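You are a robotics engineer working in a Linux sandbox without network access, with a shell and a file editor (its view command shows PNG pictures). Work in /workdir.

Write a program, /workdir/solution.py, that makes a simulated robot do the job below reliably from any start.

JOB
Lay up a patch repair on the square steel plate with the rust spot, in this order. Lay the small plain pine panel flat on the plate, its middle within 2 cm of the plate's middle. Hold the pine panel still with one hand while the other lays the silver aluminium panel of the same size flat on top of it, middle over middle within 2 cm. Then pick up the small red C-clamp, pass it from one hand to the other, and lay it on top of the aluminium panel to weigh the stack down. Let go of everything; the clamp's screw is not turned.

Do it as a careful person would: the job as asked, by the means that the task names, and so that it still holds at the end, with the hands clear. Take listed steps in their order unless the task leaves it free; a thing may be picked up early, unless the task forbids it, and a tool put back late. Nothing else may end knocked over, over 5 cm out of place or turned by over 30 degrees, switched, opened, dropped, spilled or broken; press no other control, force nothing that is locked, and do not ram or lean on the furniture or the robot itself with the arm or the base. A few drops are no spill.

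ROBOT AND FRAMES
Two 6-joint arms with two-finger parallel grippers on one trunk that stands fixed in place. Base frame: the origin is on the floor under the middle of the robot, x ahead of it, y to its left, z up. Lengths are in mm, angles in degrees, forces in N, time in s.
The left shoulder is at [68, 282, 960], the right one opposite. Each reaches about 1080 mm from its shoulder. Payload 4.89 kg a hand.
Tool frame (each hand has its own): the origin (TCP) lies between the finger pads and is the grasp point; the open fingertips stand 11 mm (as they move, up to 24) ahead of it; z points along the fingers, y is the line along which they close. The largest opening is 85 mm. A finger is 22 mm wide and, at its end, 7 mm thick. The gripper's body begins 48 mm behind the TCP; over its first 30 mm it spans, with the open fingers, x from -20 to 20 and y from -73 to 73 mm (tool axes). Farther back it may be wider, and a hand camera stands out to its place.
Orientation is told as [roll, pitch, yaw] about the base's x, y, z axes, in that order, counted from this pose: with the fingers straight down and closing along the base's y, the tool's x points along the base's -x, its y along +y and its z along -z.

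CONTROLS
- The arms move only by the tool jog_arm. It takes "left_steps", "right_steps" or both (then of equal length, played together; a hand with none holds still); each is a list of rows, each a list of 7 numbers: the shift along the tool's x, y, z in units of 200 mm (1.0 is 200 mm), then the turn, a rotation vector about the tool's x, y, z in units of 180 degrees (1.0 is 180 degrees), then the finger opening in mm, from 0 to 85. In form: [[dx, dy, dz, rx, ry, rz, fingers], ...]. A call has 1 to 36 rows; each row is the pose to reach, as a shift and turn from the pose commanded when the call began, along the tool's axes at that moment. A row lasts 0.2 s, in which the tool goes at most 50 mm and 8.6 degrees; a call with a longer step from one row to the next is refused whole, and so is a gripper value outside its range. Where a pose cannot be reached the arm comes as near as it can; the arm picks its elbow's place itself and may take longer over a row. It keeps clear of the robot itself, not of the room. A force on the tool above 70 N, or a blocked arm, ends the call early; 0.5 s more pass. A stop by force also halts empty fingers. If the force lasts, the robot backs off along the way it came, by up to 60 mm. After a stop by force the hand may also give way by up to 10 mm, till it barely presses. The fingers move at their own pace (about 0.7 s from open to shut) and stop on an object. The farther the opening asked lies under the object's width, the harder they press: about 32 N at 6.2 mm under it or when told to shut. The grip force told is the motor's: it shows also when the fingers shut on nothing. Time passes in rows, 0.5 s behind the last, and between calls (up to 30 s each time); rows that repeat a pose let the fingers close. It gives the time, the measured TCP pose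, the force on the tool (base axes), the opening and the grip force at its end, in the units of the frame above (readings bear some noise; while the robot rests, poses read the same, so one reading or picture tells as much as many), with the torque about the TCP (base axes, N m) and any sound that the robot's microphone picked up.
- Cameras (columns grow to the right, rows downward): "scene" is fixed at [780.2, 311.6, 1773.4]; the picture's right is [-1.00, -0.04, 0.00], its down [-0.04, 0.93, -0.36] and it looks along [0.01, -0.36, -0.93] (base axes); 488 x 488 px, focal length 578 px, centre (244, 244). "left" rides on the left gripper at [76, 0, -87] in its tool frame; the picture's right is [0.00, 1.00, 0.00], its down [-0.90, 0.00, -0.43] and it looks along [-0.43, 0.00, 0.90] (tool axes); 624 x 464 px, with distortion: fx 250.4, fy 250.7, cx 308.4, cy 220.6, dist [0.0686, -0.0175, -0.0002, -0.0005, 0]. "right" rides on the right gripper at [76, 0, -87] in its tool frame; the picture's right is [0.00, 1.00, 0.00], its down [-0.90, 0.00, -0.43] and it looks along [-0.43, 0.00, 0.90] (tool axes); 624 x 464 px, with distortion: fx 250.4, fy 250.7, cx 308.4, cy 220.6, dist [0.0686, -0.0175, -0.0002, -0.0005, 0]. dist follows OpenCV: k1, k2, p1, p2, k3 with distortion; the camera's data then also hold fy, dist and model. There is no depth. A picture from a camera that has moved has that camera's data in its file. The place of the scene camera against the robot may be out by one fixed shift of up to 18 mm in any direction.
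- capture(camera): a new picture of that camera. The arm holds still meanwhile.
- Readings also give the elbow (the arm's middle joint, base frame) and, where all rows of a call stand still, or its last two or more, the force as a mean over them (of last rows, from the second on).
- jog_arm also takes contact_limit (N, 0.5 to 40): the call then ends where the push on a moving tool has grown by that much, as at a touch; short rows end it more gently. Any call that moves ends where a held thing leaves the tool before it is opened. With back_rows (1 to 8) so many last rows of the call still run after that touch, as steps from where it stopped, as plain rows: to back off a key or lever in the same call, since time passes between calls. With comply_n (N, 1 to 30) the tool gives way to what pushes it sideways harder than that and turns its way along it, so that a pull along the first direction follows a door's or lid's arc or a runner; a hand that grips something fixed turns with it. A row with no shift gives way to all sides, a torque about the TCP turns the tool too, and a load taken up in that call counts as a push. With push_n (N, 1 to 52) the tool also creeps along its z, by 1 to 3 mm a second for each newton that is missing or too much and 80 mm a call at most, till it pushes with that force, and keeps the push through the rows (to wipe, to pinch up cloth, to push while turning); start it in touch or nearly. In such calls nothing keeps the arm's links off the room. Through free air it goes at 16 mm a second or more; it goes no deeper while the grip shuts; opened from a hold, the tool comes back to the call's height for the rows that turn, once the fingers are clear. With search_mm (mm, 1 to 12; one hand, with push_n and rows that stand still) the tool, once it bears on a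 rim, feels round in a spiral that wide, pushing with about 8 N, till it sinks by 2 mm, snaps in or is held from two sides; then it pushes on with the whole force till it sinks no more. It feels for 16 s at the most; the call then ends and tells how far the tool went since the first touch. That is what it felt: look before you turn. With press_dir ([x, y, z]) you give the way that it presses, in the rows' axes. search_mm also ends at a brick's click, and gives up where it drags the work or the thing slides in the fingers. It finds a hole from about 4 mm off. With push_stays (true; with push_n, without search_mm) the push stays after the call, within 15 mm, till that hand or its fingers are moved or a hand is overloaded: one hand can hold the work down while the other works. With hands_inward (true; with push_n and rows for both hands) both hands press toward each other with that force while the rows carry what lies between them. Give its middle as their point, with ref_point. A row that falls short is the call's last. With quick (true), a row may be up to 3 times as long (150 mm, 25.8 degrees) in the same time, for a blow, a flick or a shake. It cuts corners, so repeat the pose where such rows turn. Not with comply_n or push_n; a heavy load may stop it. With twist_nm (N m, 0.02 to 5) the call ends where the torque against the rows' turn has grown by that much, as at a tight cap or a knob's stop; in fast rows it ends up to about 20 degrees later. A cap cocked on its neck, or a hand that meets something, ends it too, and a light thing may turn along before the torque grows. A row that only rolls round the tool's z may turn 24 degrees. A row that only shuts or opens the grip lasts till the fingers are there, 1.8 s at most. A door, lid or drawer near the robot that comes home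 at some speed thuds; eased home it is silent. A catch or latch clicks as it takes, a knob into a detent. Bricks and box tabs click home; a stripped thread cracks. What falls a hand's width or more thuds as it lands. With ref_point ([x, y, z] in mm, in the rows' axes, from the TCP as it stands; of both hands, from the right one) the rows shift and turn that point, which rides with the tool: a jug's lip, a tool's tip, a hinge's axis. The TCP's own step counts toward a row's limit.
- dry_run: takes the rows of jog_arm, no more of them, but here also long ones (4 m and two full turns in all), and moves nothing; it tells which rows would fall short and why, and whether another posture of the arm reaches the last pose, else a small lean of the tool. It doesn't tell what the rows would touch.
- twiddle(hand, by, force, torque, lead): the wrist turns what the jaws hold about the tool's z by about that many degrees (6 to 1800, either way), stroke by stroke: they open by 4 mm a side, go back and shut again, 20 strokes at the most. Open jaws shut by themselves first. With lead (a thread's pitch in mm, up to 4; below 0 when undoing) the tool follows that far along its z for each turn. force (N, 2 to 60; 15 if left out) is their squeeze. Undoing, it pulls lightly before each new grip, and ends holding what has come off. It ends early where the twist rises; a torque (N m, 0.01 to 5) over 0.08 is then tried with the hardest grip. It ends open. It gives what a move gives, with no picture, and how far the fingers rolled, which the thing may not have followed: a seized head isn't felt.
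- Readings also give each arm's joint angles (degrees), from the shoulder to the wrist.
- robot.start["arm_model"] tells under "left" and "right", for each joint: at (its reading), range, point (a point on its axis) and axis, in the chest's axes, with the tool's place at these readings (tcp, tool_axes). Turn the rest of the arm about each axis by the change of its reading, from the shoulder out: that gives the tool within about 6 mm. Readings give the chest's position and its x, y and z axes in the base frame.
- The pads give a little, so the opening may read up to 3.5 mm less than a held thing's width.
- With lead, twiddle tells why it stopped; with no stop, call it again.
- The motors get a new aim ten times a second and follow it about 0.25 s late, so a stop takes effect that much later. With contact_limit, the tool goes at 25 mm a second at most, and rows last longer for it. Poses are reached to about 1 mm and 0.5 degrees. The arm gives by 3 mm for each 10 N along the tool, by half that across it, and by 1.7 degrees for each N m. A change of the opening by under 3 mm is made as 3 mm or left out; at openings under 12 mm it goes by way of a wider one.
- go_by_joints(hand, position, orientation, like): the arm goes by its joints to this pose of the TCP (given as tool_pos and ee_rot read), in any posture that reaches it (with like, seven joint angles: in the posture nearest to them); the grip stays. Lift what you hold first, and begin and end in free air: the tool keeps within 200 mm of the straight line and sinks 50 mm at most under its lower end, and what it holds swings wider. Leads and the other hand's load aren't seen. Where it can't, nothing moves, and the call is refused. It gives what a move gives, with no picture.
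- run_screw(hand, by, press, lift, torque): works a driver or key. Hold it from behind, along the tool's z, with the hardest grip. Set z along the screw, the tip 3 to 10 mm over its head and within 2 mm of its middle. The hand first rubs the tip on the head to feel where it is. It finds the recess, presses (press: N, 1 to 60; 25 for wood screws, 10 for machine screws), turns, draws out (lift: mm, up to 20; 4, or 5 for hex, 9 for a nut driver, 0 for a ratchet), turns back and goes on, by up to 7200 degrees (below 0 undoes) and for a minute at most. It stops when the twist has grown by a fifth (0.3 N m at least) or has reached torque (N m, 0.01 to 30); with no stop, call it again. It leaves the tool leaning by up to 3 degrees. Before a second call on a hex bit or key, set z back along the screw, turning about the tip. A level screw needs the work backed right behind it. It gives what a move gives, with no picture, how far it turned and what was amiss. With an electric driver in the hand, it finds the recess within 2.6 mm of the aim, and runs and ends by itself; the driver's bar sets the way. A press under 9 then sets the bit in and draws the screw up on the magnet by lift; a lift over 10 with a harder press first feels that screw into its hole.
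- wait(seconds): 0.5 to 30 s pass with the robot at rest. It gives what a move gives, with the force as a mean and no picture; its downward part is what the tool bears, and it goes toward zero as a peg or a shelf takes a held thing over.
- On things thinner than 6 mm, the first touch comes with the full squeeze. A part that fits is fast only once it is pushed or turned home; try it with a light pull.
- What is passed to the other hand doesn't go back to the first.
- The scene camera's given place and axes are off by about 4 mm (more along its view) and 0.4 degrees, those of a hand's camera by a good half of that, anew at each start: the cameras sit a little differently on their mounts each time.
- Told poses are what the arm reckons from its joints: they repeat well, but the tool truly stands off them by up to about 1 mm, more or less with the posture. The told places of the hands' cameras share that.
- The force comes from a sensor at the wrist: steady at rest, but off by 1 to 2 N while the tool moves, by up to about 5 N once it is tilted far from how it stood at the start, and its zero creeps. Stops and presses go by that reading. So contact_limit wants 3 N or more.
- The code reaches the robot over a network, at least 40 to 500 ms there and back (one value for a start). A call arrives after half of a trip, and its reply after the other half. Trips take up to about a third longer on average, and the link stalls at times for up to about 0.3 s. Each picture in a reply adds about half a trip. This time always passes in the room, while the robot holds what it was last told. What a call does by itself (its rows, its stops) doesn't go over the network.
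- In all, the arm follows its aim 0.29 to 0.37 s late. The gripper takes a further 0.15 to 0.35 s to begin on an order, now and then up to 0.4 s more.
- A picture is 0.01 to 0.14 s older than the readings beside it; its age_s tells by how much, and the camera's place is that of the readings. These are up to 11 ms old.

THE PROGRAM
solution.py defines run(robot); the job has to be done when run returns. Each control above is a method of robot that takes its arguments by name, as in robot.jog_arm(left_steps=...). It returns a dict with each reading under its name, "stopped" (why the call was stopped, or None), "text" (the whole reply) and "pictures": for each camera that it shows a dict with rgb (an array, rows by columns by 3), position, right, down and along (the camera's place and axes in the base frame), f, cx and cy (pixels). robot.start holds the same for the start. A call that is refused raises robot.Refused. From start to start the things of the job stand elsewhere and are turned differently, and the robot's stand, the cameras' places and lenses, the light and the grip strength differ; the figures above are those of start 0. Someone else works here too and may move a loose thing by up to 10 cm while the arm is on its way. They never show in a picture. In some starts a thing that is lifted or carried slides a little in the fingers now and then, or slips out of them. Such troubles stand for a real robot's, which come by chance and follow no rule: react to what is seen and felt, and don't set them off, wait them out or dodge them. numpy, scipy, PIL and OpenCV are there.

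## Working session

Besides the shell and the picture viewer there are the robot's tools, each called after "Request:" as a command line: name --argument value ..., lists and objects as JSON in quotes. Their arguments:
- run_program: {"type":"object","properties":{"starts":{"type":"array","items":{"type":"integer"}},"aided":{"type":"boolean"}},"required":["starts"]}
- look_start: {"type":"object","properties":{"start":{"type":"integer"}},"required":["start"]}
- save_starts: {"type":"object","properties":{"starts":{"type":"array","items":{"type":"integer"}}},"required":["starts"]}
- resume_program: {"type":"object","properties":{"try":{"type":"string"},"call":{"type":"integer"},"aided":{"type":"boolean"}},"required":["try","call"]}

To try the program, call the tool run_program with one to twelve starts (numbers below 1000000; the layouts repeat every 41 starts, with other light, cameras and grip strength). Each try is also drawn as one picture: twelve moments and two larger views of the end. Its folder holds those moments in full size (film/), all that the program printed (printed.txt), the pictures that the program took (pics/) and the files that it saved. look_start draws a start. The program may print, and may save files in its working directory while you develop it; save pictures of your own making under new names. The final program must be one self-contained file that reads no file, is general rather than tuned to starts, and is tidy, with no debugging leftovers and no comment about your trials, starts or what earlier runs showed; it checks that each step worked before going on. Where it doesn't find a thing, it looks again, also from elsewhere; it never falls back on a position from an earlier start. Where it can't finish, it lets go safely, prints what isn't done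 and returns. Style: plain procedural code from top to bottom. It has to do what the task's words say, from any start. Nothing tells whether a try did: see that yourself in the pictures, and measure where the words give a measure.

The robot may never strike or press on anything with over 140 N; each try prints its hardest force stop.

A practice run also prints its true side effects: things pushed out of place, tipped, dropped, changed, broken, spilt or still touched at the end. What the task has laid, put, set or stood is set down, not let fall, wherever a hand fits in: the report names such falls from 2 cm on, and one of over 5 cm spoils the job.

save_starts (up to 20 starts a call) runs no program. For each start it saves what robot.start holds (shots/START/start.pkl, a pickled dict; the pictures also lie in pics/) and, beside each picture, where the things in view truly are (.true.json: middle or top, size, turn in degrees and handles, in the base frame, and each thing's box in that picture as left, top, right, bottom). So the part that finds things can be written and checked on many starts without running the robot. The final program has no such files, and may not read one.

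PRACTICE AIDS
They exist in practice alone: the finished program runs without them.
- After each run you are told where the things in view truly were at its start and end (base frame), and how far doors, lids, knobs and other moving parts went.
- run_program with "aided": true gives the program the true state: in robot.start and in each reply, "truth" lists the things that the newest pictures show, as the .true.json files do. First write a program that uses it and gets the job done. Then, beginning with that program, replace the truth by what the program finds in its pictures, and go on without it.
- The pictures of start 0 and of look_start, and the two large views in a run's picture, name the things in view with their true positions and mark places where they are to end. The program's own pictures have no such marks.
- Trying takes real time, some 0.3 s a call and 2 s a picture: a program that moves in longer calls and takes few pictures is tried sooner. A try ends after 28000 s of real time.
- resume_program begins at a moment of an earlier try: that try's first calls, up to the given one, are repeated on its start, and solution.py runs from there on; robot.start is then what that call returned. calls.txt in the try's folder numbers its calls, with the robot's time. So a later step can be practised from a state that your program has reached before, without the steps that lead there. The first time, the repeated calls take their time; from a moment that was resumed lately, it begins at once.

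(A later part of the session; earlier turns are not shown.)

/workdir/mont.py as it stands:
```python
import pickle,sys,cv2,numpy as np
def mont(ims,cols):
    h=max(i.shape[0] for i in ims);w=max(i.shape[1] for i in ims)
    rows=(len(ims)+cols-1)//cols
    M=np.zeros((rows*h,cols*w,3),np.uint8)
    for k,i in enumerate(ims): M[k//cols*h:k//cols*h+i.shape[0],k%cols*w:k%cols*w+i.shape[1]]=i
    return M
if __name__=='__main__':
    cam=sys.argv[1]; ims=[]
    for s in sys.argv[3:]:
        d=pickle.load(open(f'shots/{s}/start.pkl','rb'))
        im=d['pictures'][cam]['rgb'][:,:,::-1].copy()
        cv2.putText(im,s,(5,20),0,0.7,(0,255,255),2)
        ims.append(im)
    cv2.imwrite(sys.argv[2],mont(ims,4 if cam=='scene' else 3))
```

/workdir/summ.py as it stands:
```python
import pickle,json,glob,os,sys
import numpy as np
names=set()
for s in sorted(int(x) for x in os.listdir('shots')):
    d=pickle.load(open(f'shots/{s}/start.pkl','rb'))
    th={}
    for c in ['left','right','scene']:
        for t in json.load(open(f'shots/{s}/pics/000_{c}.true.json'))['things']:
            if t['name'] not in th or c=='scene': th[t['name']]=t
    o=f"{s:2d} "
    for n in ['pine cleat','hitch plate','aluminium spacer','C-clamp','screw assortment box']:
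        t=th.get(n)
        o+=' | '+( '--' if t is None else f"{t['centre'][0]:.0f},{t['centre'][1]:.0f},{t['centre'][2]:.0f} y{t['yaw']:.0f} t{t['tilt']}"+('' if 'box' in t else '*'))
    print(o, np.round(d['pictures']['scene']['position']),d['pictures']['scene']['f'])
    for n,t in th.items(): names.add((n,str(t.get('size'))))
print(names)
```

View /workdir/view/a.png

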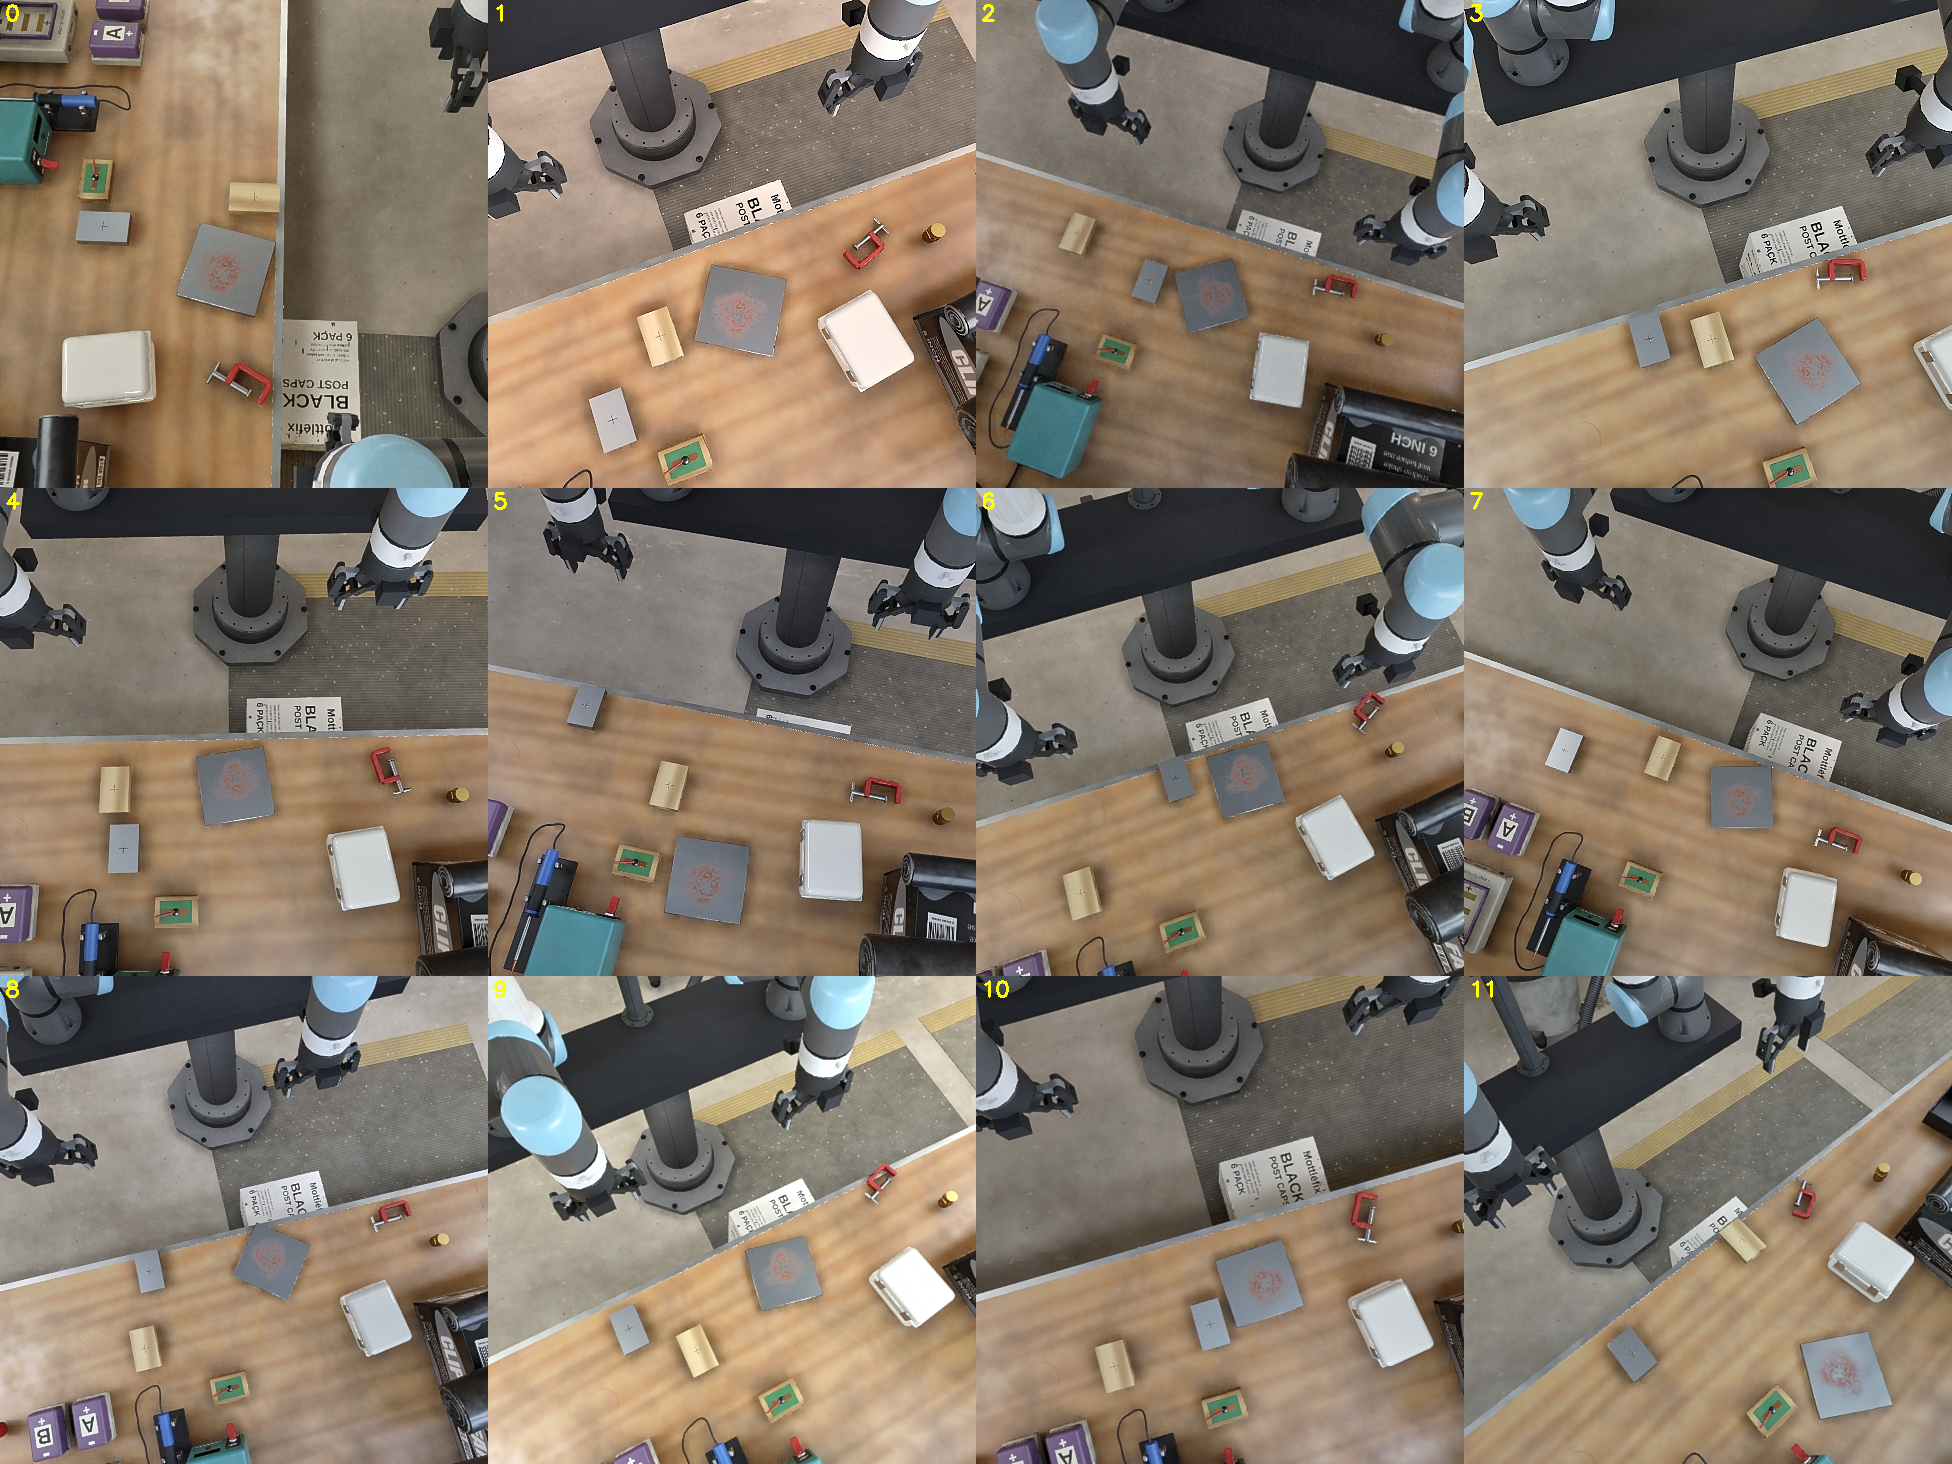

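View /workdir/view/b.png

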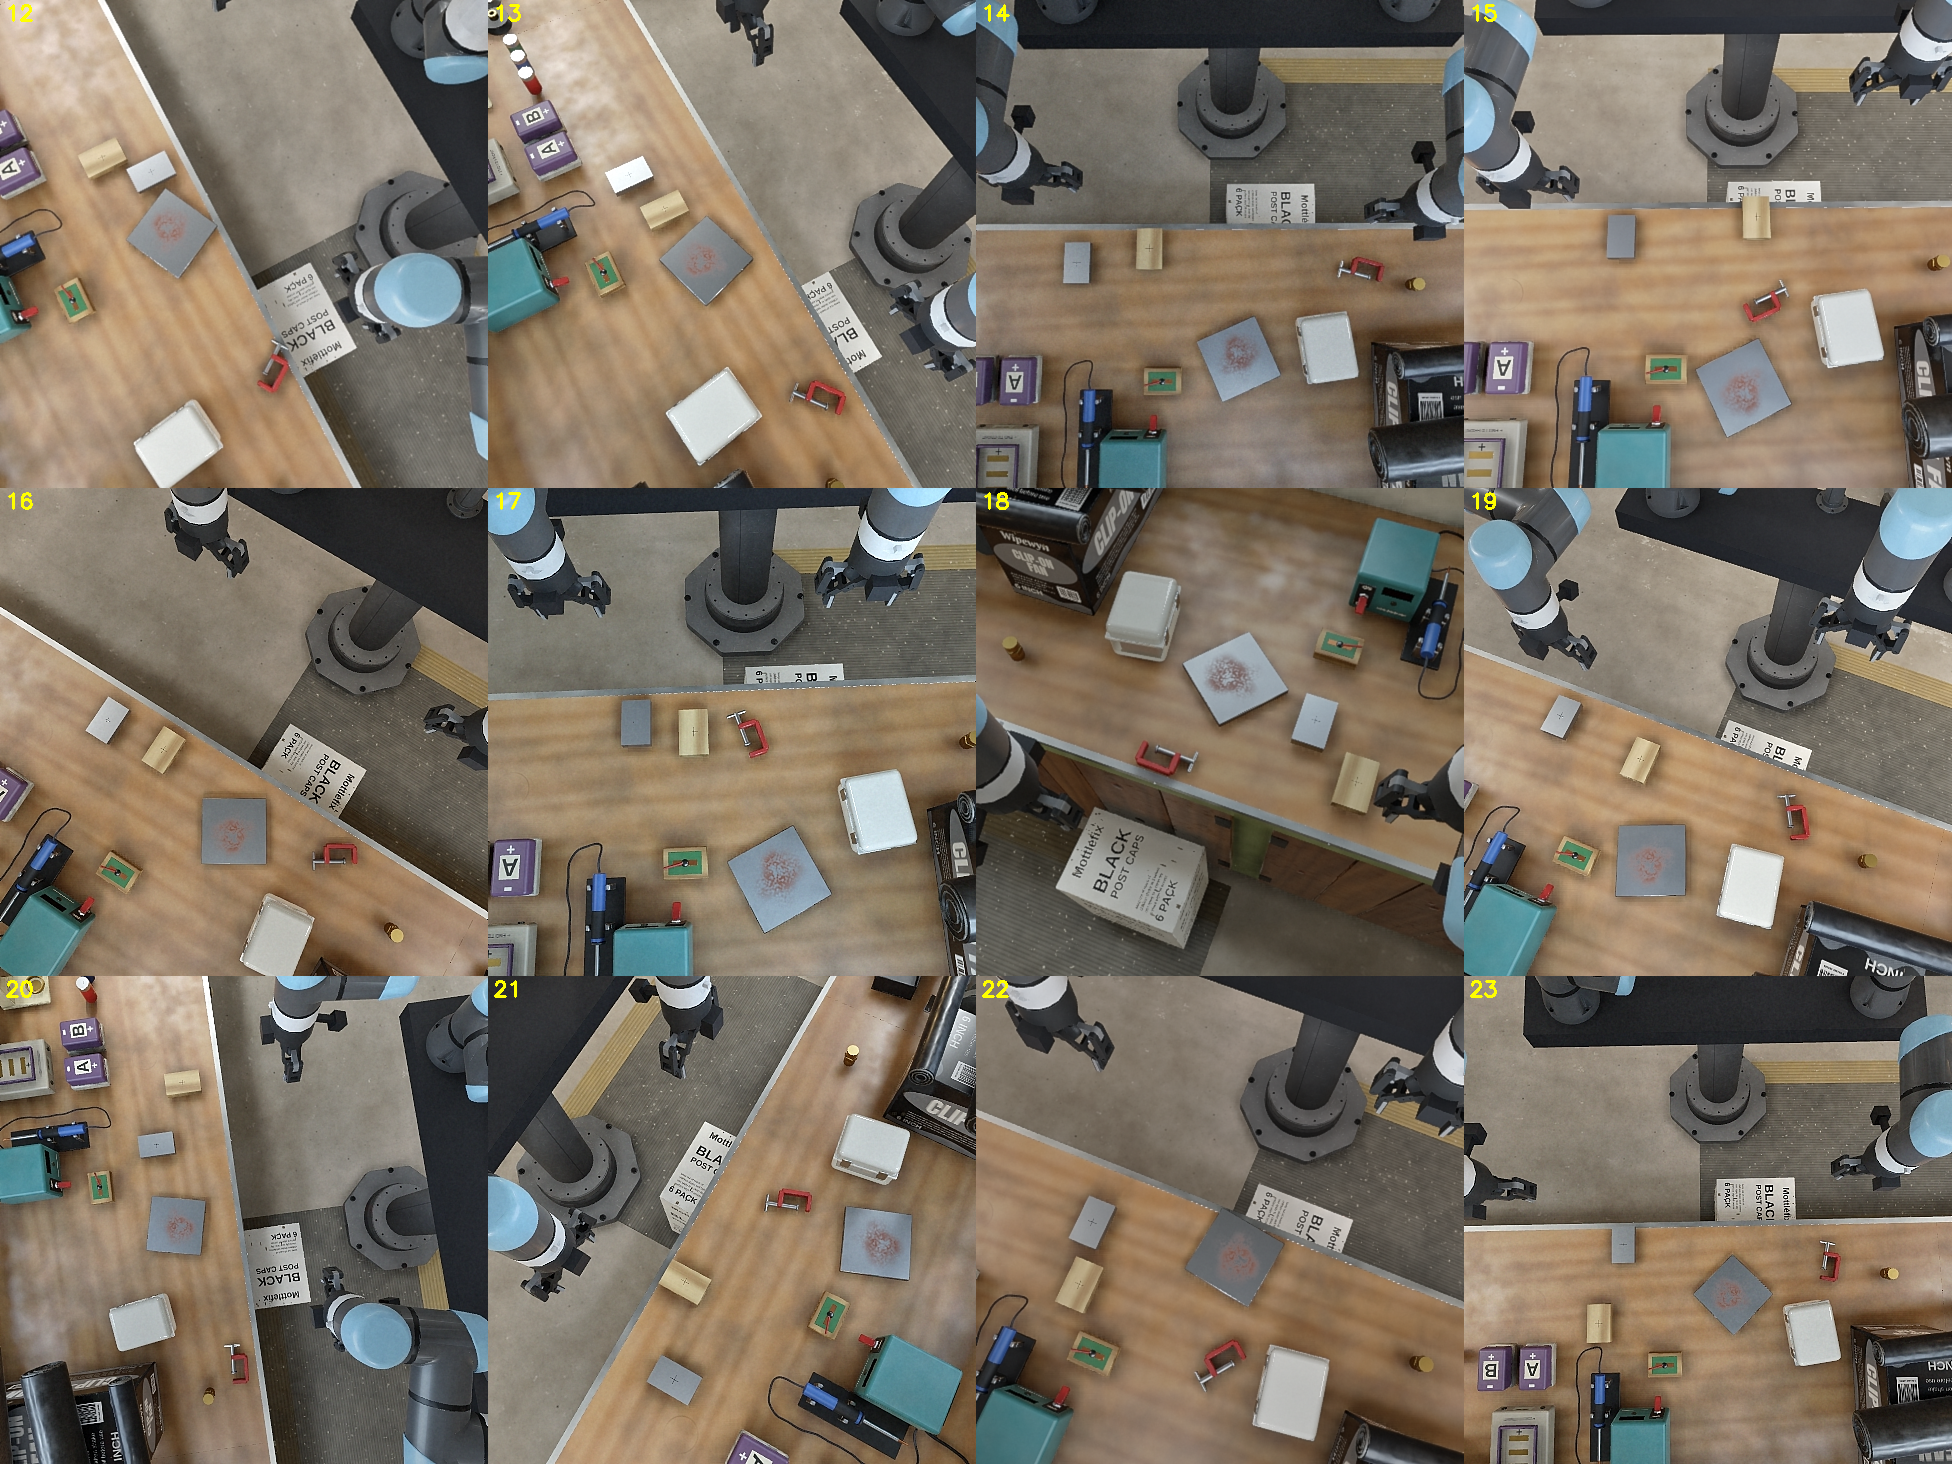

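```bash
cd /workdir; python3 - <<'E'
import pickle,numpy as np
np.set_printoptions(precision=2,suppress=True,linewidth=200)
for s in range(0,24):
    d=pickle.load(open(f'shots/{s}/start.pkl','rb'))
    o=[]
    for h in ['left','right']:
        p=d['pictures'][h]
        o+= [np.array(d[h+'_tool_pos']), (p['position']-np.array(d[h+'_tool_pos']))*[-1,1,-1], p['f'],p['cx'],p['cy']]
    print(s,*o,p['dist'],p['rgb'].shape,d['chest position'], d['arm_model']['left']['point'][0])
E
python3 mont.py left view/a.png 1 2 3 4 5 6
```

```text
0 [ 686.1  322.7 1057.8] [ 75.9   0.9 -87.7] 250.4 308.4 220.6 [ 514.4 -222.  1076.4] [ 74.8  -0.1 -86.5] 250.4 308.4 220.6 [ 0.07 -0.02 -0.   -0.    0.  ] (464, 624, 3) [0.0, -0.1, 960.1] [60.0, 420.0, 0.0]
1 [ 610.1  279.7 1015.3] [ 76.2  -0.2 -87.2] 250.4 308.4 220.6 [ 598.8 -247.9 1030.7] [ 76.2   0.6 -86.4] 250.4 308.4 220.6 [ 0.07 -0.02 -0.   -0.    0.  ] (464, 624, 3) [0.0, 0.0, 960.1] [60.0, 420.0, 0.0]
2 [ 679.9  282.9 1008.9] [ 75.3   1.2 -87.8] 250.4 308.4 220.6 [ 623.1 -276.5 1023.4] [ 75.    0.1 -86.6] 250.4 308.4 220.6 [ 0.07 -0.02 -0.   -0.    0.  ] (464, 624, 3) [0.1, 0.0, 959.9] [60.0, 420.0, 0.0]
3 [ 630.1  127.3 1053.4] [ 75.8  -0.7 -87.2] 250.4 308.4 220.6 [ 593.9 -474.8 1093.9] [ 76.1   0.1 -86.8] 250.4 308.4 220.6 [ 0.07 -0.02 -0.   -0.    0.  ] (464, 624, 3) [-0.2, 0.0, 960.1] [60.0, 420.0, 0.0]
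4 [ 534.1  168.4 1075.7] [ 74.7  -0.4 -87.6] 250.4 308.4 220.6 [ 580.1 -352.8 1051.3] [ 75.9  -0.7 -86.7] 250.4 308.4 220.6 [ 0.07 -0.02 -0.   -0.    0.  ] (464, 624, 3) [-0.0, 0.1, 960.1] [60.0, 420.0, 0.0]
5 [ 577.1  166.6 1053.9] [ 75.8   1.  -87.5] 250.4 308.4 220.6 [ 552.  -395.2 1029.3] [ 75.1   0.7 -86.4] 250.4 308.4 220.6 [ 0.07 -0.02 -0.   -0.    0.  ] (464, 624, 3) [-0.0, 0.1, 960.2] [60.0, 420.0, 0.0]
6 [ 658.2  241.7 1055.9] [ 75.2   0.8 -87. ] 250.4 308.4 220.6 [ 645.6 -332.4 1103.6] [ 75.5   0.2 -86.7] 250.4 308.4 220.6 [ 0.07 -0.02 -0.   -0.    0.  ] (464, 624, 3) [0.1, -0.2, 959.8] [60.0, 420.0, 0.0]
7 [ 594.7  194.8 1047.8] [ 76.3  -0.9 -87.5] 250.4 308.4 220.6 [ 545.9 -357.2 1066.4] [ 76.7   0.1 -86.3] 250.4 308.4 220.6 [ 0.07 -0.02 -0.   -0.    0.  ] (464, 624, 3) [0.1, -0.2, 960.1] [60.0, 420.0, 0.0]
8 [ 547.4  121.  1080.9] [ 74.7  -0.3 -87.4] 250.4 308.4 220.6 [ 609.  -346.5 1103.4] [ 75.6  -0.5 -86.4] 250.4 308.4 220.6 [ 0.07 -0.02 -0.   -0.    0.  ] (464, 624, 3) [-0.1, 0.1, 959.9] [60.0, 420.0, 0.0]
9 [ 540.5  146.8 1061. ] [ 76.   -1.  -87.3] 250.4 308.4 220.6 [ 548.4 -251.  1062.9] [ 76.1   0.1 -86.6] 250.4 308.4 220.6 [ 0.07 -0.02 -0.   -0.    0.  ] (464, 624, 3) [-0.1, 0.1, 960.0] [60.0, 420.0, 0.0]
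10 [ 527.9  187.8 1094.6] [ 75.8  -0.9 -87.7] 250.4 308.4 220.6 [ 530.7 -348.8 1097.6] [ 76.2  -0.2 -86.3] 250.4 308.4 220.6 [ 0.07 -0.02 -0.   -0.    0.  ] (464, 624, 3) [0.1, 0.0, 959.9] [60.0, 420.0, 0.0]
11 [ 537.5  302.6 1094.2] [ 75.1   0.4 -87.6] 250.4 308.4 220.6 [ 503.1 -248.2 1102.8] [ 75.2  -0.2 -86.4] 250.4 308.4 220.6 [ 0.07 -0.02 -0.   -0.    0.  ] (464, 624, 3) [-0.2, 0.1, 960.0] [60.0, 420.0, 0.0]
12 [ 559.7   28.7 1031.5] [ 76.3   0.5 -87.5] 250.4 308.4 220.6 [ 539.5 -534.  1111.5] [ 75.8   0.8 -86.5] 250.4 308.4 220.6 [ 0.07 -0.02 -0.   -0.    0.  ] (464, 624, 3) [-0.0, -0.0, 960.1] [60.0, 420.0, 0.0]
13 [ 623.4  271.6 1011.7] [ 75.7  -0.8 -87.5] 250.4 308.4 220.6 [ 594.6 -327.7 1044.3] [ 76.3  -0.1 -86.8] 250.4 308.4 220.6 [ 0.07 -0.02 -0.   -0.    0.  ] (464, 624, 3) [0.0, 0.0, 960.0] [60.0, 420.0, 0.0]
14 [ 668.3  264.4 1057.9] [ 75.8  -1.  -87.8] 250.4 308.4 220.6 [ 612.8 -340.3 1069.3] [ 76.5  -0.7 -86.6] 250.4 308.4 220.6 [ 0.07 -0.02 -0.   -0.    0.  ] (464, 624, 3) [-0.2, -0.0, 960.1] [60.0, 420.0, 0.0]
15 [ 535.3  164.5 1061.2] [ 75.3   0.8 -87.4] 250.4 308.4 220.6 [ 688.9 -416.9 1019. ] [ 75.   -0.1 -86.7] 250.4 308.4 220.6 [ 0.07 -0.02 -0.   -0.    0.  ] (464, 624, 3) [-0.1, -0.1, 959.9] [60.0, 420.0, 0.0]
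16 [ 532.4  174.9 1044.7] [ 76.4   0.8 -87.6] 250.4 308.4 220.6 [ 482.8 -348.6 1065.5] [ 75.7   0.6 -86.5] 250.4 308.4 220.6 [ 0.07 -0.02 -0.   -0.    0.  ] (464, 624, 3) [-0.2, 0.0, 960.0] [60.0, 420.0, 0.0]
17 [ 599.8  125.  1073.4] [ 76.2  -0.5 -86.7] 250.4 308.4 220.6 [ 566.6 -335.5 1008.6] [ 76.2  -0.3 -86.7] 250.4 308.4 220.6 [ 0.07 -0.02 -0.   -0.    0.  ] (464, 624, 3) [0.1, 0.0, 960.0] [60.0, 420.0, 0.0]
18 [ 545.7  127.4 1010.8] [ 76.3   0.2 -87.7] 250.4 308.4 220.6 [ 667.8 -326.2 1082.1] [ 75.7   0.6 -86.5] 250.4 308.4 220.6 [ 0.07 -0.02 -0.   -0.    0.  ] (464, 624, 3) [-0.1, -0.0, 960.1] [60.0, 420.0, 0.0]
19 [ 544.7  129.1 1103.2] [ 74.6  -0.4 -87.7] 250.4 308.4 220.6 [ 703.4 -353.8 1012.8] [ 76.   -0.5 -86.5] 250.4 308.4 220.6 [ 0.07 -0.02 -0.   -0.    0.  ] (464, 624, 3) [0.0, -0.1, 959.9] [60.0, 420.0, 0.0]
20 [ 536.   163.8 1052.3] [ 75.1   0.2 -87.5] 250.4 308.4 220.6 [ 551.9 -336.9 1065.8] [ 75.5  -0.3 -86.5] 250.4 308.4 220.6 [ 0.07 -0.02 -0.   -0.    0.  ] (464, 624, 3) [-0.0, -0.1, 959.9] [60.0, 420.0, 0.0]
21 [ 555.1   77.3 1086.6] [ 75.1   0.8 -87.3] 250.4 308.4 220.6 [ 549.5 -322.6 1020.6] [ 74.5   0.4 -86.5] 250.4 308.4 220.6 [ 0.07 -0.02 -0.   -0.    0.  ] (464, 624, 3) [0.0, -0.0, 960.0] [60.0, 420.0, 0.0]
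22 [ 534.8  166.4 1105.6] [ 74.8  -0.6 -87.8] 250.4 308.4 220.6 [ 610.2 -338.4 1070.3] [ 75.6  -0.8 -86.7] 250.4 308.4 220.6 [ 0.07 -0.02 -0.   -0.    0.  ] (464, 624, 3) [-0.0, 0.0, 960.1] [60.0, 420.0, 0.0]
23 [ 618.7  249.5 1028.8] [ 76.1   1.  -87.2] 250.4 308.4 220.6 [ 666.5 -423.  1107.6] [ 75.2   0.3 -86.4] 250.4 308.4 220.6 [ 0.07 -0.02 -0.   -0.    0.  ] (464, 624, 3) [0.0, 0.1, 959.9] [60.0, 420.0, 0.0]
```

View /workdir/view/a.png

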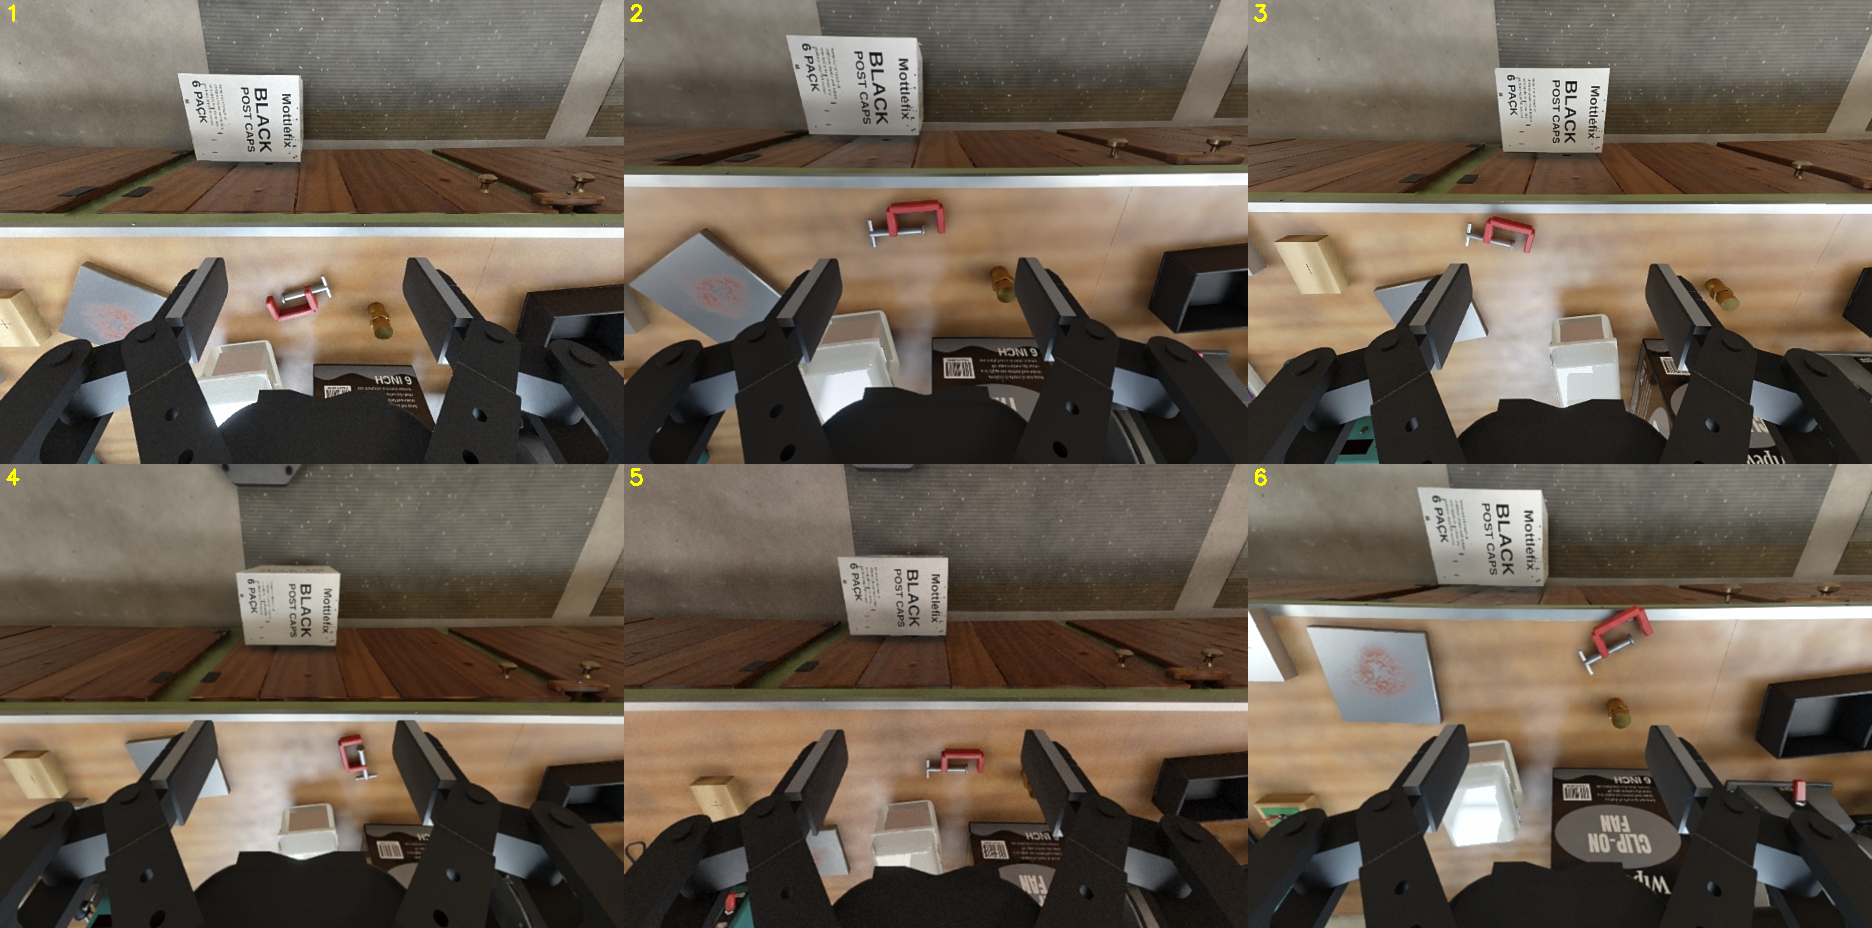

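```bash
cd /workdir
cat > lib0.py <<'E'
import numpy as np, pickle
from scipy.spatial.transform import Rotation as Rot
DOWN=np.diag([-1.,1,-1]); UP=np.array([0,0,1.])
SIDE={'left':-1.,'right':1.}
def unit(v): v=np.asarray(v,float); return v/np.linalg.norm(v)
def heading(a): a=np.radians(a); return np.array([np.cos(a),np.sin(a),0.])
def frame(az,tilt,flip=False):
    R=Rot.from_euler('yz',[-tilt,az],degrees=True).as_matrix()@DOWN
    return R@np.diag([-1.,-1,1]) if flip else R
def pose_of(r,h): return np.array(r[h+'_tool_pos'],float),Rot.from_euler('xyz',r[h+'_ee_rot'],degrees=True).as_matrix()@DOWN
def wrist(h,p,z):
    s=SIDE[h]; w=p-242*z-np.array([60,-420*s,960.])
    psi=np.arctan2(w[1],w[0])-s*np.arcsin(134/np.hypot(w[0],w[1]))
    e=np.array([np.cos(psi),np.sin(psi),0]); n=np.cross(UP,e)
    return w,psi,e,n,unit(np.cross(z,n))
def ik(h,p,R):
    s=SIDE[h]; z=R[:,2]; w,psi,e,n,d=wrist(h,p,z)
    k=w-100*d; r,hh=k@e,k[2]; D=np.hypot(r,hh)
    c=(D*D-425**2-392**2)/(2*425*392)
    q4=np.arccos(np.clip(c,-1,1)); q2=np.arctan2(r,hh)-np.arctan2(392*np.sin(q4),425+392*np.cos(q4))
    q5=q2+q4+np.pi/2-np.arctan2(d@e,d[2]); q6=np.arccos(s*n@z)
    q7=np.arctan2(s*z@np.cross(-d,R[:,0]),-d@R[:,0])
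    return np.degrees([s*psi,q2,0,q4,q5,q6,q7]),D
def path(h,p0,R0,p1,R1,step=45,turn=8):
    z0,z1=R0[:,2],R1[:,2]; a0,a1=ik(h,p0,R0)[0][6],ik(h,p1,R1)[0][6]
    n=max(1,int(np.ceil(np.linalg.norm(p1-p0)/step)))
    while True:
        out=[]
        for t in np.arange(1,n+1)/n:
            p=p0+t*(p1-p0); z=unit(z0+t*(z1-z0)); d=wrist(h,p,z)[4]
            x=Rot.from_rotvec(SIDE[h]*z*np.radians(a0+t*(a1-a0))).apply(-d)
            out.append((p,np.column_stack([x,np.cross(z,x),z])))
        Rs=[R0]+[o[1] for o in out]
        if max(np.degrees(Rot.from_matrix(a.T@b).magnitude()) for a,b in zip(Rs,Rs[1:]))<=turn: return out
        n+=1
def rows(p0,R0,poses,g): return [[*(R0.T@(p-p0)/200),*(Rot.from_matrix(R0.T@R).as_rotvec()/np.pi),g] for p,R in poses]
class Dev:
    def __init__(s,robot): s.robot=robot; s.r=robot.start; s.g={'left':85,'right':85}; s.n=0; s.log=[]
    def pose(s,h): return pose_of(s.r,h)
    def go(s,h,p,R=None,g=None,step=45,hold=0,**kw):
        p0,R0=s.pose(h); R=R0 if R is None else R
        if g is not None: s.g[h]=g
        P=path(h,p0,R0,np.array(p,float),R,step); P+=[P[-1]]*hold
        while P:
            p0,R0=s.pose(h)
            s.r=s.robot.jog_arm(**{h+'_steps':rows(p0,R0,P[:20],s.g[h])},**kw); P=P[20:]
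            if s.r['stopped']: break
        s.show(h,p); return s.r
    def show(s,h,p=None):
        r=s.r; print(f"t={r['t']} {h} want",None if p is None else np.round(p,1),r[h+'_tool_pos'],r[h+'_ee_rot'],'F',r[h+'_force'],'gap',r[h+'_finger_gap'],r[h+'_grasp_force'],'q',r[h+'_joint angles'],'STOP' if r['stopped'] else '',r['stopped'] or '')
    def grip(s,h,g):
        s.g[h]=g; s.r=s.robot.jog_arm(**{h+'_steps':[[0,0,0,0,0,0,g]]*2}); s.show(h); return s.r
    def cap(s,c,tag=''):
        r=s.robot.capture(camera=c); s.n+=1
        pickle.dump({'cap':r,'last':{k:v for k,v in s.r.items() if k!='pictures'},'cam':c,'tag':tag},open(f'cap{s.n:02d}.pkl','wb')); return r
def truth(r):
    t=r['truth']; 
    if isinstance(t,dict): t=t.get('things',t)
    return {x['name']:x for x in t}
E
cat > exp1.py <<'E'
def run(robot):
    d=Dev(robot); print(robot.start['truth']); T=truth(robot.start)
    c=np.array(T['C-clamp']['centre']); yaw=T['C-clamp']['yaw']
    for h in SIDE: print(ik(h,*d.pose(h)),robot.start[h+'_joint angles'])
    r=d.go('left',c+[50,0,120],frame(0,0)); print(r['text'], list(r['pictures']))
    r=d.cap('left'); print(r['text'],list(r))
    d.go('left',c+[30,0,50],frame(0,0)); d.cap('left')
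    d.go('left',c+[0,30,50],frame(90,0)); d.cap('left')
    d.go('left',c+[0,-30,50],frame(-90,0)); d.cap('left')
    d.go('left',c+[0,0,150],frame(0,0))
    d.go('left',[650,80,1050],frame(0,0),g=56)
    d.go('right',[650,-80,1100],frame(90,75),g=85); d.cap('right'); d.cap('scene'); d.cap('left')
    d.go('right',[650,-150,1100],frame(90,60),g=85)
    d.go('left',[650,80,1050],frame(90,0),g=56); d.cap('right')
    d.grip('left',0); d.cap('right'); d.cap('left')
    d.grip('left',85); d.cap('right'); d.cap('left')
E
cat lib0.py exp1.py > solution.py
```

```text
(no output)
```

Request:
run_program --starts '[2]' --aided true

```text
start 2: the program ran to its end; ended at 31 s after 24 calls; force stops 0; side effects: none; picture: runs/004_start2/film.png
truly, at the start (base frame, mm): pine cleat middle [808.0, -355.0, 820.0], turned 0.0 degrees; hitch plate middle [847.0, -11.0, 816.0], turned -147.0 degrees; aluminium spacer middle [861.0, -153.0, 820.0], turned 0.0 degrees; C-clamp middle [744.0, 254.0, 818.0], turned 4.0 degrees; pipe coupling middle [825.0, 380.0, 832.0], turned -107.0 degrees; screw assortment box middle [955.0, 174.0, 855.0], turned 8.0 degrees; shade cloth roll middle [935.0, 630.0, 1023.0], turned 5.0 degrees; grinding wheel middle [1040.0, 531.0, 917.0], turned to 0.0 degrees (shut 0.0, open 360.0)
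truly, at the end (base frame, mm): pine cleat middle [808.0, -355.0, 820.0], turned 0.0 degrees; hitch plate middle [847.0, -11.0, 816.0], turned -147.0 degrees; aluminium spacer middle [861.0, -153.0, 820.0], turned 0.0 degrees; C-clamp middle [744.0, 254.0, 818.0], turned 4.0 degrees; screw assortment box middle [955.0, 174.0, 855.0], turned 8.0 degrees; pipe coupling middle [825.0, 380.0, 832.0], turned -107.0 degrees
truly, parts that move: grinding wheel turns from 0 (shut) to 360 (open) degrees: 0 at the start, 0 to 0 on the way, 0 at the end
64663215056)) [0.9, 12.1, 0.0, 94.2, 106.3, 90.0, 1.2]
t=1.5 left want [794. 254. 938.] [793.5, 253.8, 938.2] [0.1, 0.2, 0.0] F [0.3, 0.6, 0.5] gap 85.0 0.1 q [2.5, 38.6, 0.0, 67.9, 106.3, 90.1, 2.5]  
t: 1.5
left_tool_pos: [793.5, 253.8, 938.2]
left_ee_rot: [0.1, 0.2, 0.0]
left_force: [0.3, 0.6, 0.5]
left_wrist_torque: [-0.08, 0.05, 0.01]
left_finger_gap: 85.0
left_grasp_force: 0.1
left_joint angles: [2.5, 38.6, 0.0, 67.9, 106.3, 90.1, 2.5]
left_elbow: [325.0, 401.1, 1292.0]
right_tool_pos: [623.0, -276.7, 1023.4]
right_ee_rot: [0.0, 0.0, -0.3]
right_force: [0.1, -0.6, 0.1]
right_wrist_torque: [0.08, 0.02, 0.0]
right_finger_gap: 85.0
right_grasp_force: 0.1
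right_joint angles: [0.9, 12.1, 0.0, 94.2, 106.3, 90.0, 1.2]
right_elbow: [149.2, -411.9, 1376.1]
left joints allow a turn about the tool's z of: [170.0, -170.0]
chest position: [0.1, -0.1, 959.9]
chest axes: [[1.0, -0.0001, 0.0], [0.0001, 1.0, 0.0001], [0.0, -0.0001, 1.0]] []
taken ['stopped', 'text', 'taken', 'truth', 'pictures']
t=2.8 left want [774. 254. 868.] [774.6, 254.7, 867.6] [0.0, 0.1, 0.0] F [0.9, 0.8, 0.5] gap 85.0 0.0 q [2.5, 39.8, 0.0, 77.1, 116.7, 90.0, 2.5]  
t=6.1 left want [744. 284. 868.] [744.2, 283.2, 868.1] [-0.5, -0.1, 90.0] F [0.4, 0.2, 0.1] gap 85.0 0.1 q [0.3, 35.1, 0.0, 85.2, 120.8, 90.1, 90.3]  
t=12.3 left want [744. 224. 868.] [744.2, 224.1, 867.8] [0.1, -0.2, -90.2] F [0.0, 0.9, 0.6] gap 85.0 0.0 q [5.1, 36.9, 0.0, 82.1, 119.1, 89.9, -85.1]  
t=15.5 left want [744. 254. 968.] [743.8, 253.2, 968.6] [0.0, -0.1, 0.1] F [0.5, 0.1, 0.5] gap 85.0 0.1 q [2.7, 30.6, 0.0, 76.6, 107.2, 90.0, 2.8]  
t=17.3 left want [ 650   80 1050] [650.2, 79.1, 1049.0] [0.2, 0.0, 0.1] F [0.2, 0.3, -0.2] gap 56.6 0.0 q [18.7, 25.1, 0.0, 72.7, 97.7, 90.2, 18.8]  
t=21.2 right want [ 650  -80 1100] [649.8, -80.3, 1100.3] [0.2, -75.0, 89.6] F [-2.2, -3.9, 0.5] gap 85.0 0.0 q [-2.8, 18.9, 0.0, 98.8, 108.1, 15.2, -99.9]  
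t=22.7 right want [ 650 -150 1100] [650.6, -150.2, 1099.6] [-0.4, -60.3, 90.4] F [-1.3, -2.9, 0.1] gap 85.0 0.0 q [-7.3, 15.1, 0.0, 94.2, 96.7, 30.5, -104.6]  
t=25.9 left want [ 650   80 1050] [650.1, 80.5, 1049.8] [0.0, -0.2, 89.9] F [0.2, 0.3, 0.3] gap 56.6 0.0 q [18.6, 25.0, 0.0, 72.8, 97.8, 90.2, 108.5]  
t=27.9 left want None [650.1, 80.5, 1049.8] [0.0, -0.2, 89.8] F [0.1, 0.3, 0.2] gap 0.0 18.2 q [18.6, 25.0, 0.0, 72.8, 97.8, 90.2, 108.4]  
t=30.3 left want None [650.1, 80.5, 1049.8] [0.0, -0.2, 89.8] F [0.3, 0.4, 0.2] gap 85.0 0.1 q [18.6, 25.0, 0.0, 72.8, 97.8, 90.2, 108.4]
```

```bash
cd /workdir; ls -R runs/004_start2 | head -70; head -c 2500 runs/004_start2/printed.txt; cat runs/004_start2/calls.txt | cut -c1-200 | head
```

```text
runs/004_start2:
calls.txt
cap01.pkl
cap02.pkl
cap03.pkl
cap04.pkl
cap05.pkl
cap06.pkl
cap07.pkl
cap08.pkl
cap09.pkl
cap10.pkl
cap11.pkl
cap12.pkl
film
film.png
pics
printed.txt
solution.py

runs/004_start2/film:
00_0s.png
01_6s.png
02_6s.png
03_12s.png
04_12s.png
05_21s.png
06_21s.png
07_21s.png
08_21s.png
09_28s.png
10_28s.png
11_31s.png

runs/004_start2/pics:
000_left.json
000_left.png
000_right.json
000_right.png
000_scene.json
000_scene.png
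002_left.json
002_left.png
004_left.json
004_left.png
007_left.json
007_left.png
011_left.json
011_left.png
016_right.json
016_right.png
017_scene.json
017_scene.png
018_left.json
018_left.png
021_right.json
021_right.png
024_right.json
024_right.png
025_left.json
025_left.png
027_right.json
027_right.png
028_left.json
028_left.png
[{'name': 'pine cleat', 'centre': [808.0, -355.0, 820.0], 'size': [90.0, 56.0, 20.0], 'yaw': 0.0, 'tilt': 0, 'foot_top_z': [810.0, 830.0]}, {'name': 'hitch plate', 'centre': [847.0, -11.0, 816.0], 'size': [140.0, 140.0, 12.0], 'yaw': -147.0, 'tilt': 0, 'foot_top_z': [810.0, 822.0]}, {'name': 'aluminium spacer', 'centre': [861.0, -153.0, 820.0], 'size': [90.0, 56.0, 20.0], 'yaw': 0.0, 'tilt': 0, 'foot_top_z': [810.0, 830.0]}, {'name': 'C-clamp', 'centre': [744.0, 254.0, 818.0], 'size': [56.0, 95.0, 16.0], 'yaw': 4.0, 'tilt': 0, 'foot_top_z': [810.0, 826.0]}, {'name': 'pipe coupling', 'centre': [825.0, 380.0, 832.0], 'size': [44.0, 26.0, 30.0], 'yaw': -107.0, 'tilt': 90, 'foot_top_z': [810.0, 854.0]}, {'name': 'screw assortment box', 'centre': [955.0, 174.0, 855.0], 'size': [130.0, 103.0, 90.0], 'yaw': 8.0, 'tilt': 0, 'foot_top_z': [810.0, 900.0]}, {'name': 'shade cloth roll', 'centre': [935.0, 630.0, 1023.0], 'size': [46.0, 740.0, 46.0], 'yaw': 5.0, 'tilt': 0, 'foot_top_z': [1000.0, 1046.0]}, {'name': 'grinding wheel', 'centre': [1040.0, 531.0, 917.0], 'moves': 'turns', 'axis': [0.0, -1.0, 0.0], 'pivot': [1040.0, 531.0, 917.0], 'now': 0.0, 'shut_open': [0.0, 360.0]}]
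(array([  0.28617326,  19.85676196,   0.        ,  86.23563204,
       105.99239525,  89.99950054,   0.28617282]), np.float64(596.7953577462582)) [0.3, 19.8, 0.0, 86.2, 106.0, 90.0, 0.3]
(array([  0.96460734,  12.11873041,   0.        ,  94.1976225 ,
       106.31635291,  90.        ,   1.26460734]), np.float64(556.6864663215056)) [0.9, 12.1, 0.0, 94.2, 106.3, 90.0, 1.2]
t=1.5 left want [794. 254. 938.] [793.5, 253.8, 938.2] [0.1, 0.2, 0.0] F [0.3, 0.6, 0.5] gap 85.0 0.1 q [2.5, 38.6, 0.0, 67.9, 106.3, 90.1, 2.5]  
t: 1.5
left_tool_pos: [793.5, 253.8, 938.2]
left_ee_rot: [0.1, 0.2, 0.0]
left_force: [0.3, 0.6, 0.5]
left_wrist_torque: [-0.08, 0.05, 0.01]
left_finger_gap: 85.0
left_grasp_force: 0.1
left_joint angles: [2.5, 38.6, 0.0, 67.9, 106.3, 90.1, 2.5]
left_elbow: [325.0, 401.1, 1292.0]
right_tool_pos: [623.0, -276.7, 1023.4]
right_ee_rot: [0.0, 0.0, -0.3]
right_force: [0.1, -0.6, 0.1]
right_wrist_torque: [0.08, 0.02, 0.0]
right_finger_gap: 85.0
right_grasp_force: 0.1
right_joint angles: [0.9, 12.1, 0.0, 94.2, 106.3, 90.0, 1.2]
right_elbow: [149.2, -411.9, 1376.1]
left joints allow a turn about the tool's z of: [170.0, -170.0]
chest position: [0.1, -0.1, 959.9]
chest axes: [[1.0, -0.0001, 0.0], [0.0001, 1.0, 0.0001], [0.0, -0.0001, 1.0]] []
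taken ['stopped', 'text', 'taken', 'truth', 'picture1 1.5 s jog_arm
2 1.6 s capture
3 2.8 s jog_arm
4 2.9 s capture
5 6.1 s jog_arm
6 6.1 s capture
7 10.9 s jog_arm
8 12.3 s jog_arm
9 12.3 s capture
10 15.5 s jog_arm
```

```bash
cd /workdir; cat > vw.py <<'E'
import sys,cv2,glob
from mont import mont
out,cols,scale=sys.argv[1],int(sys.argv[2]),float(sys.argv[3])
ims=[]
for f in sys.argv[4:]:
    im=cv2.resize(cv2.imread(f),None,fx=scale,fy=scale,interpolation=cv2.INTER_AREA if scale<1 else cv2.INTER_CUBIC)
    cv2.putText(im,f.split('/')[-1][:-4],(5,16),0,0.5,(0,255,255),1); ims.append(im)
cv2.imwrite(out,mont(ims,cols))
E
cd runs/004_start2/pics; python3 ../../../vw.py ../../../view/a.png 3 1 004_left.png 007_left.png 011_left.png 016_right.png 017_scene.png 018_left.png 021_right.png 024_right.png 025_left.png
```

```text
(no output)
```

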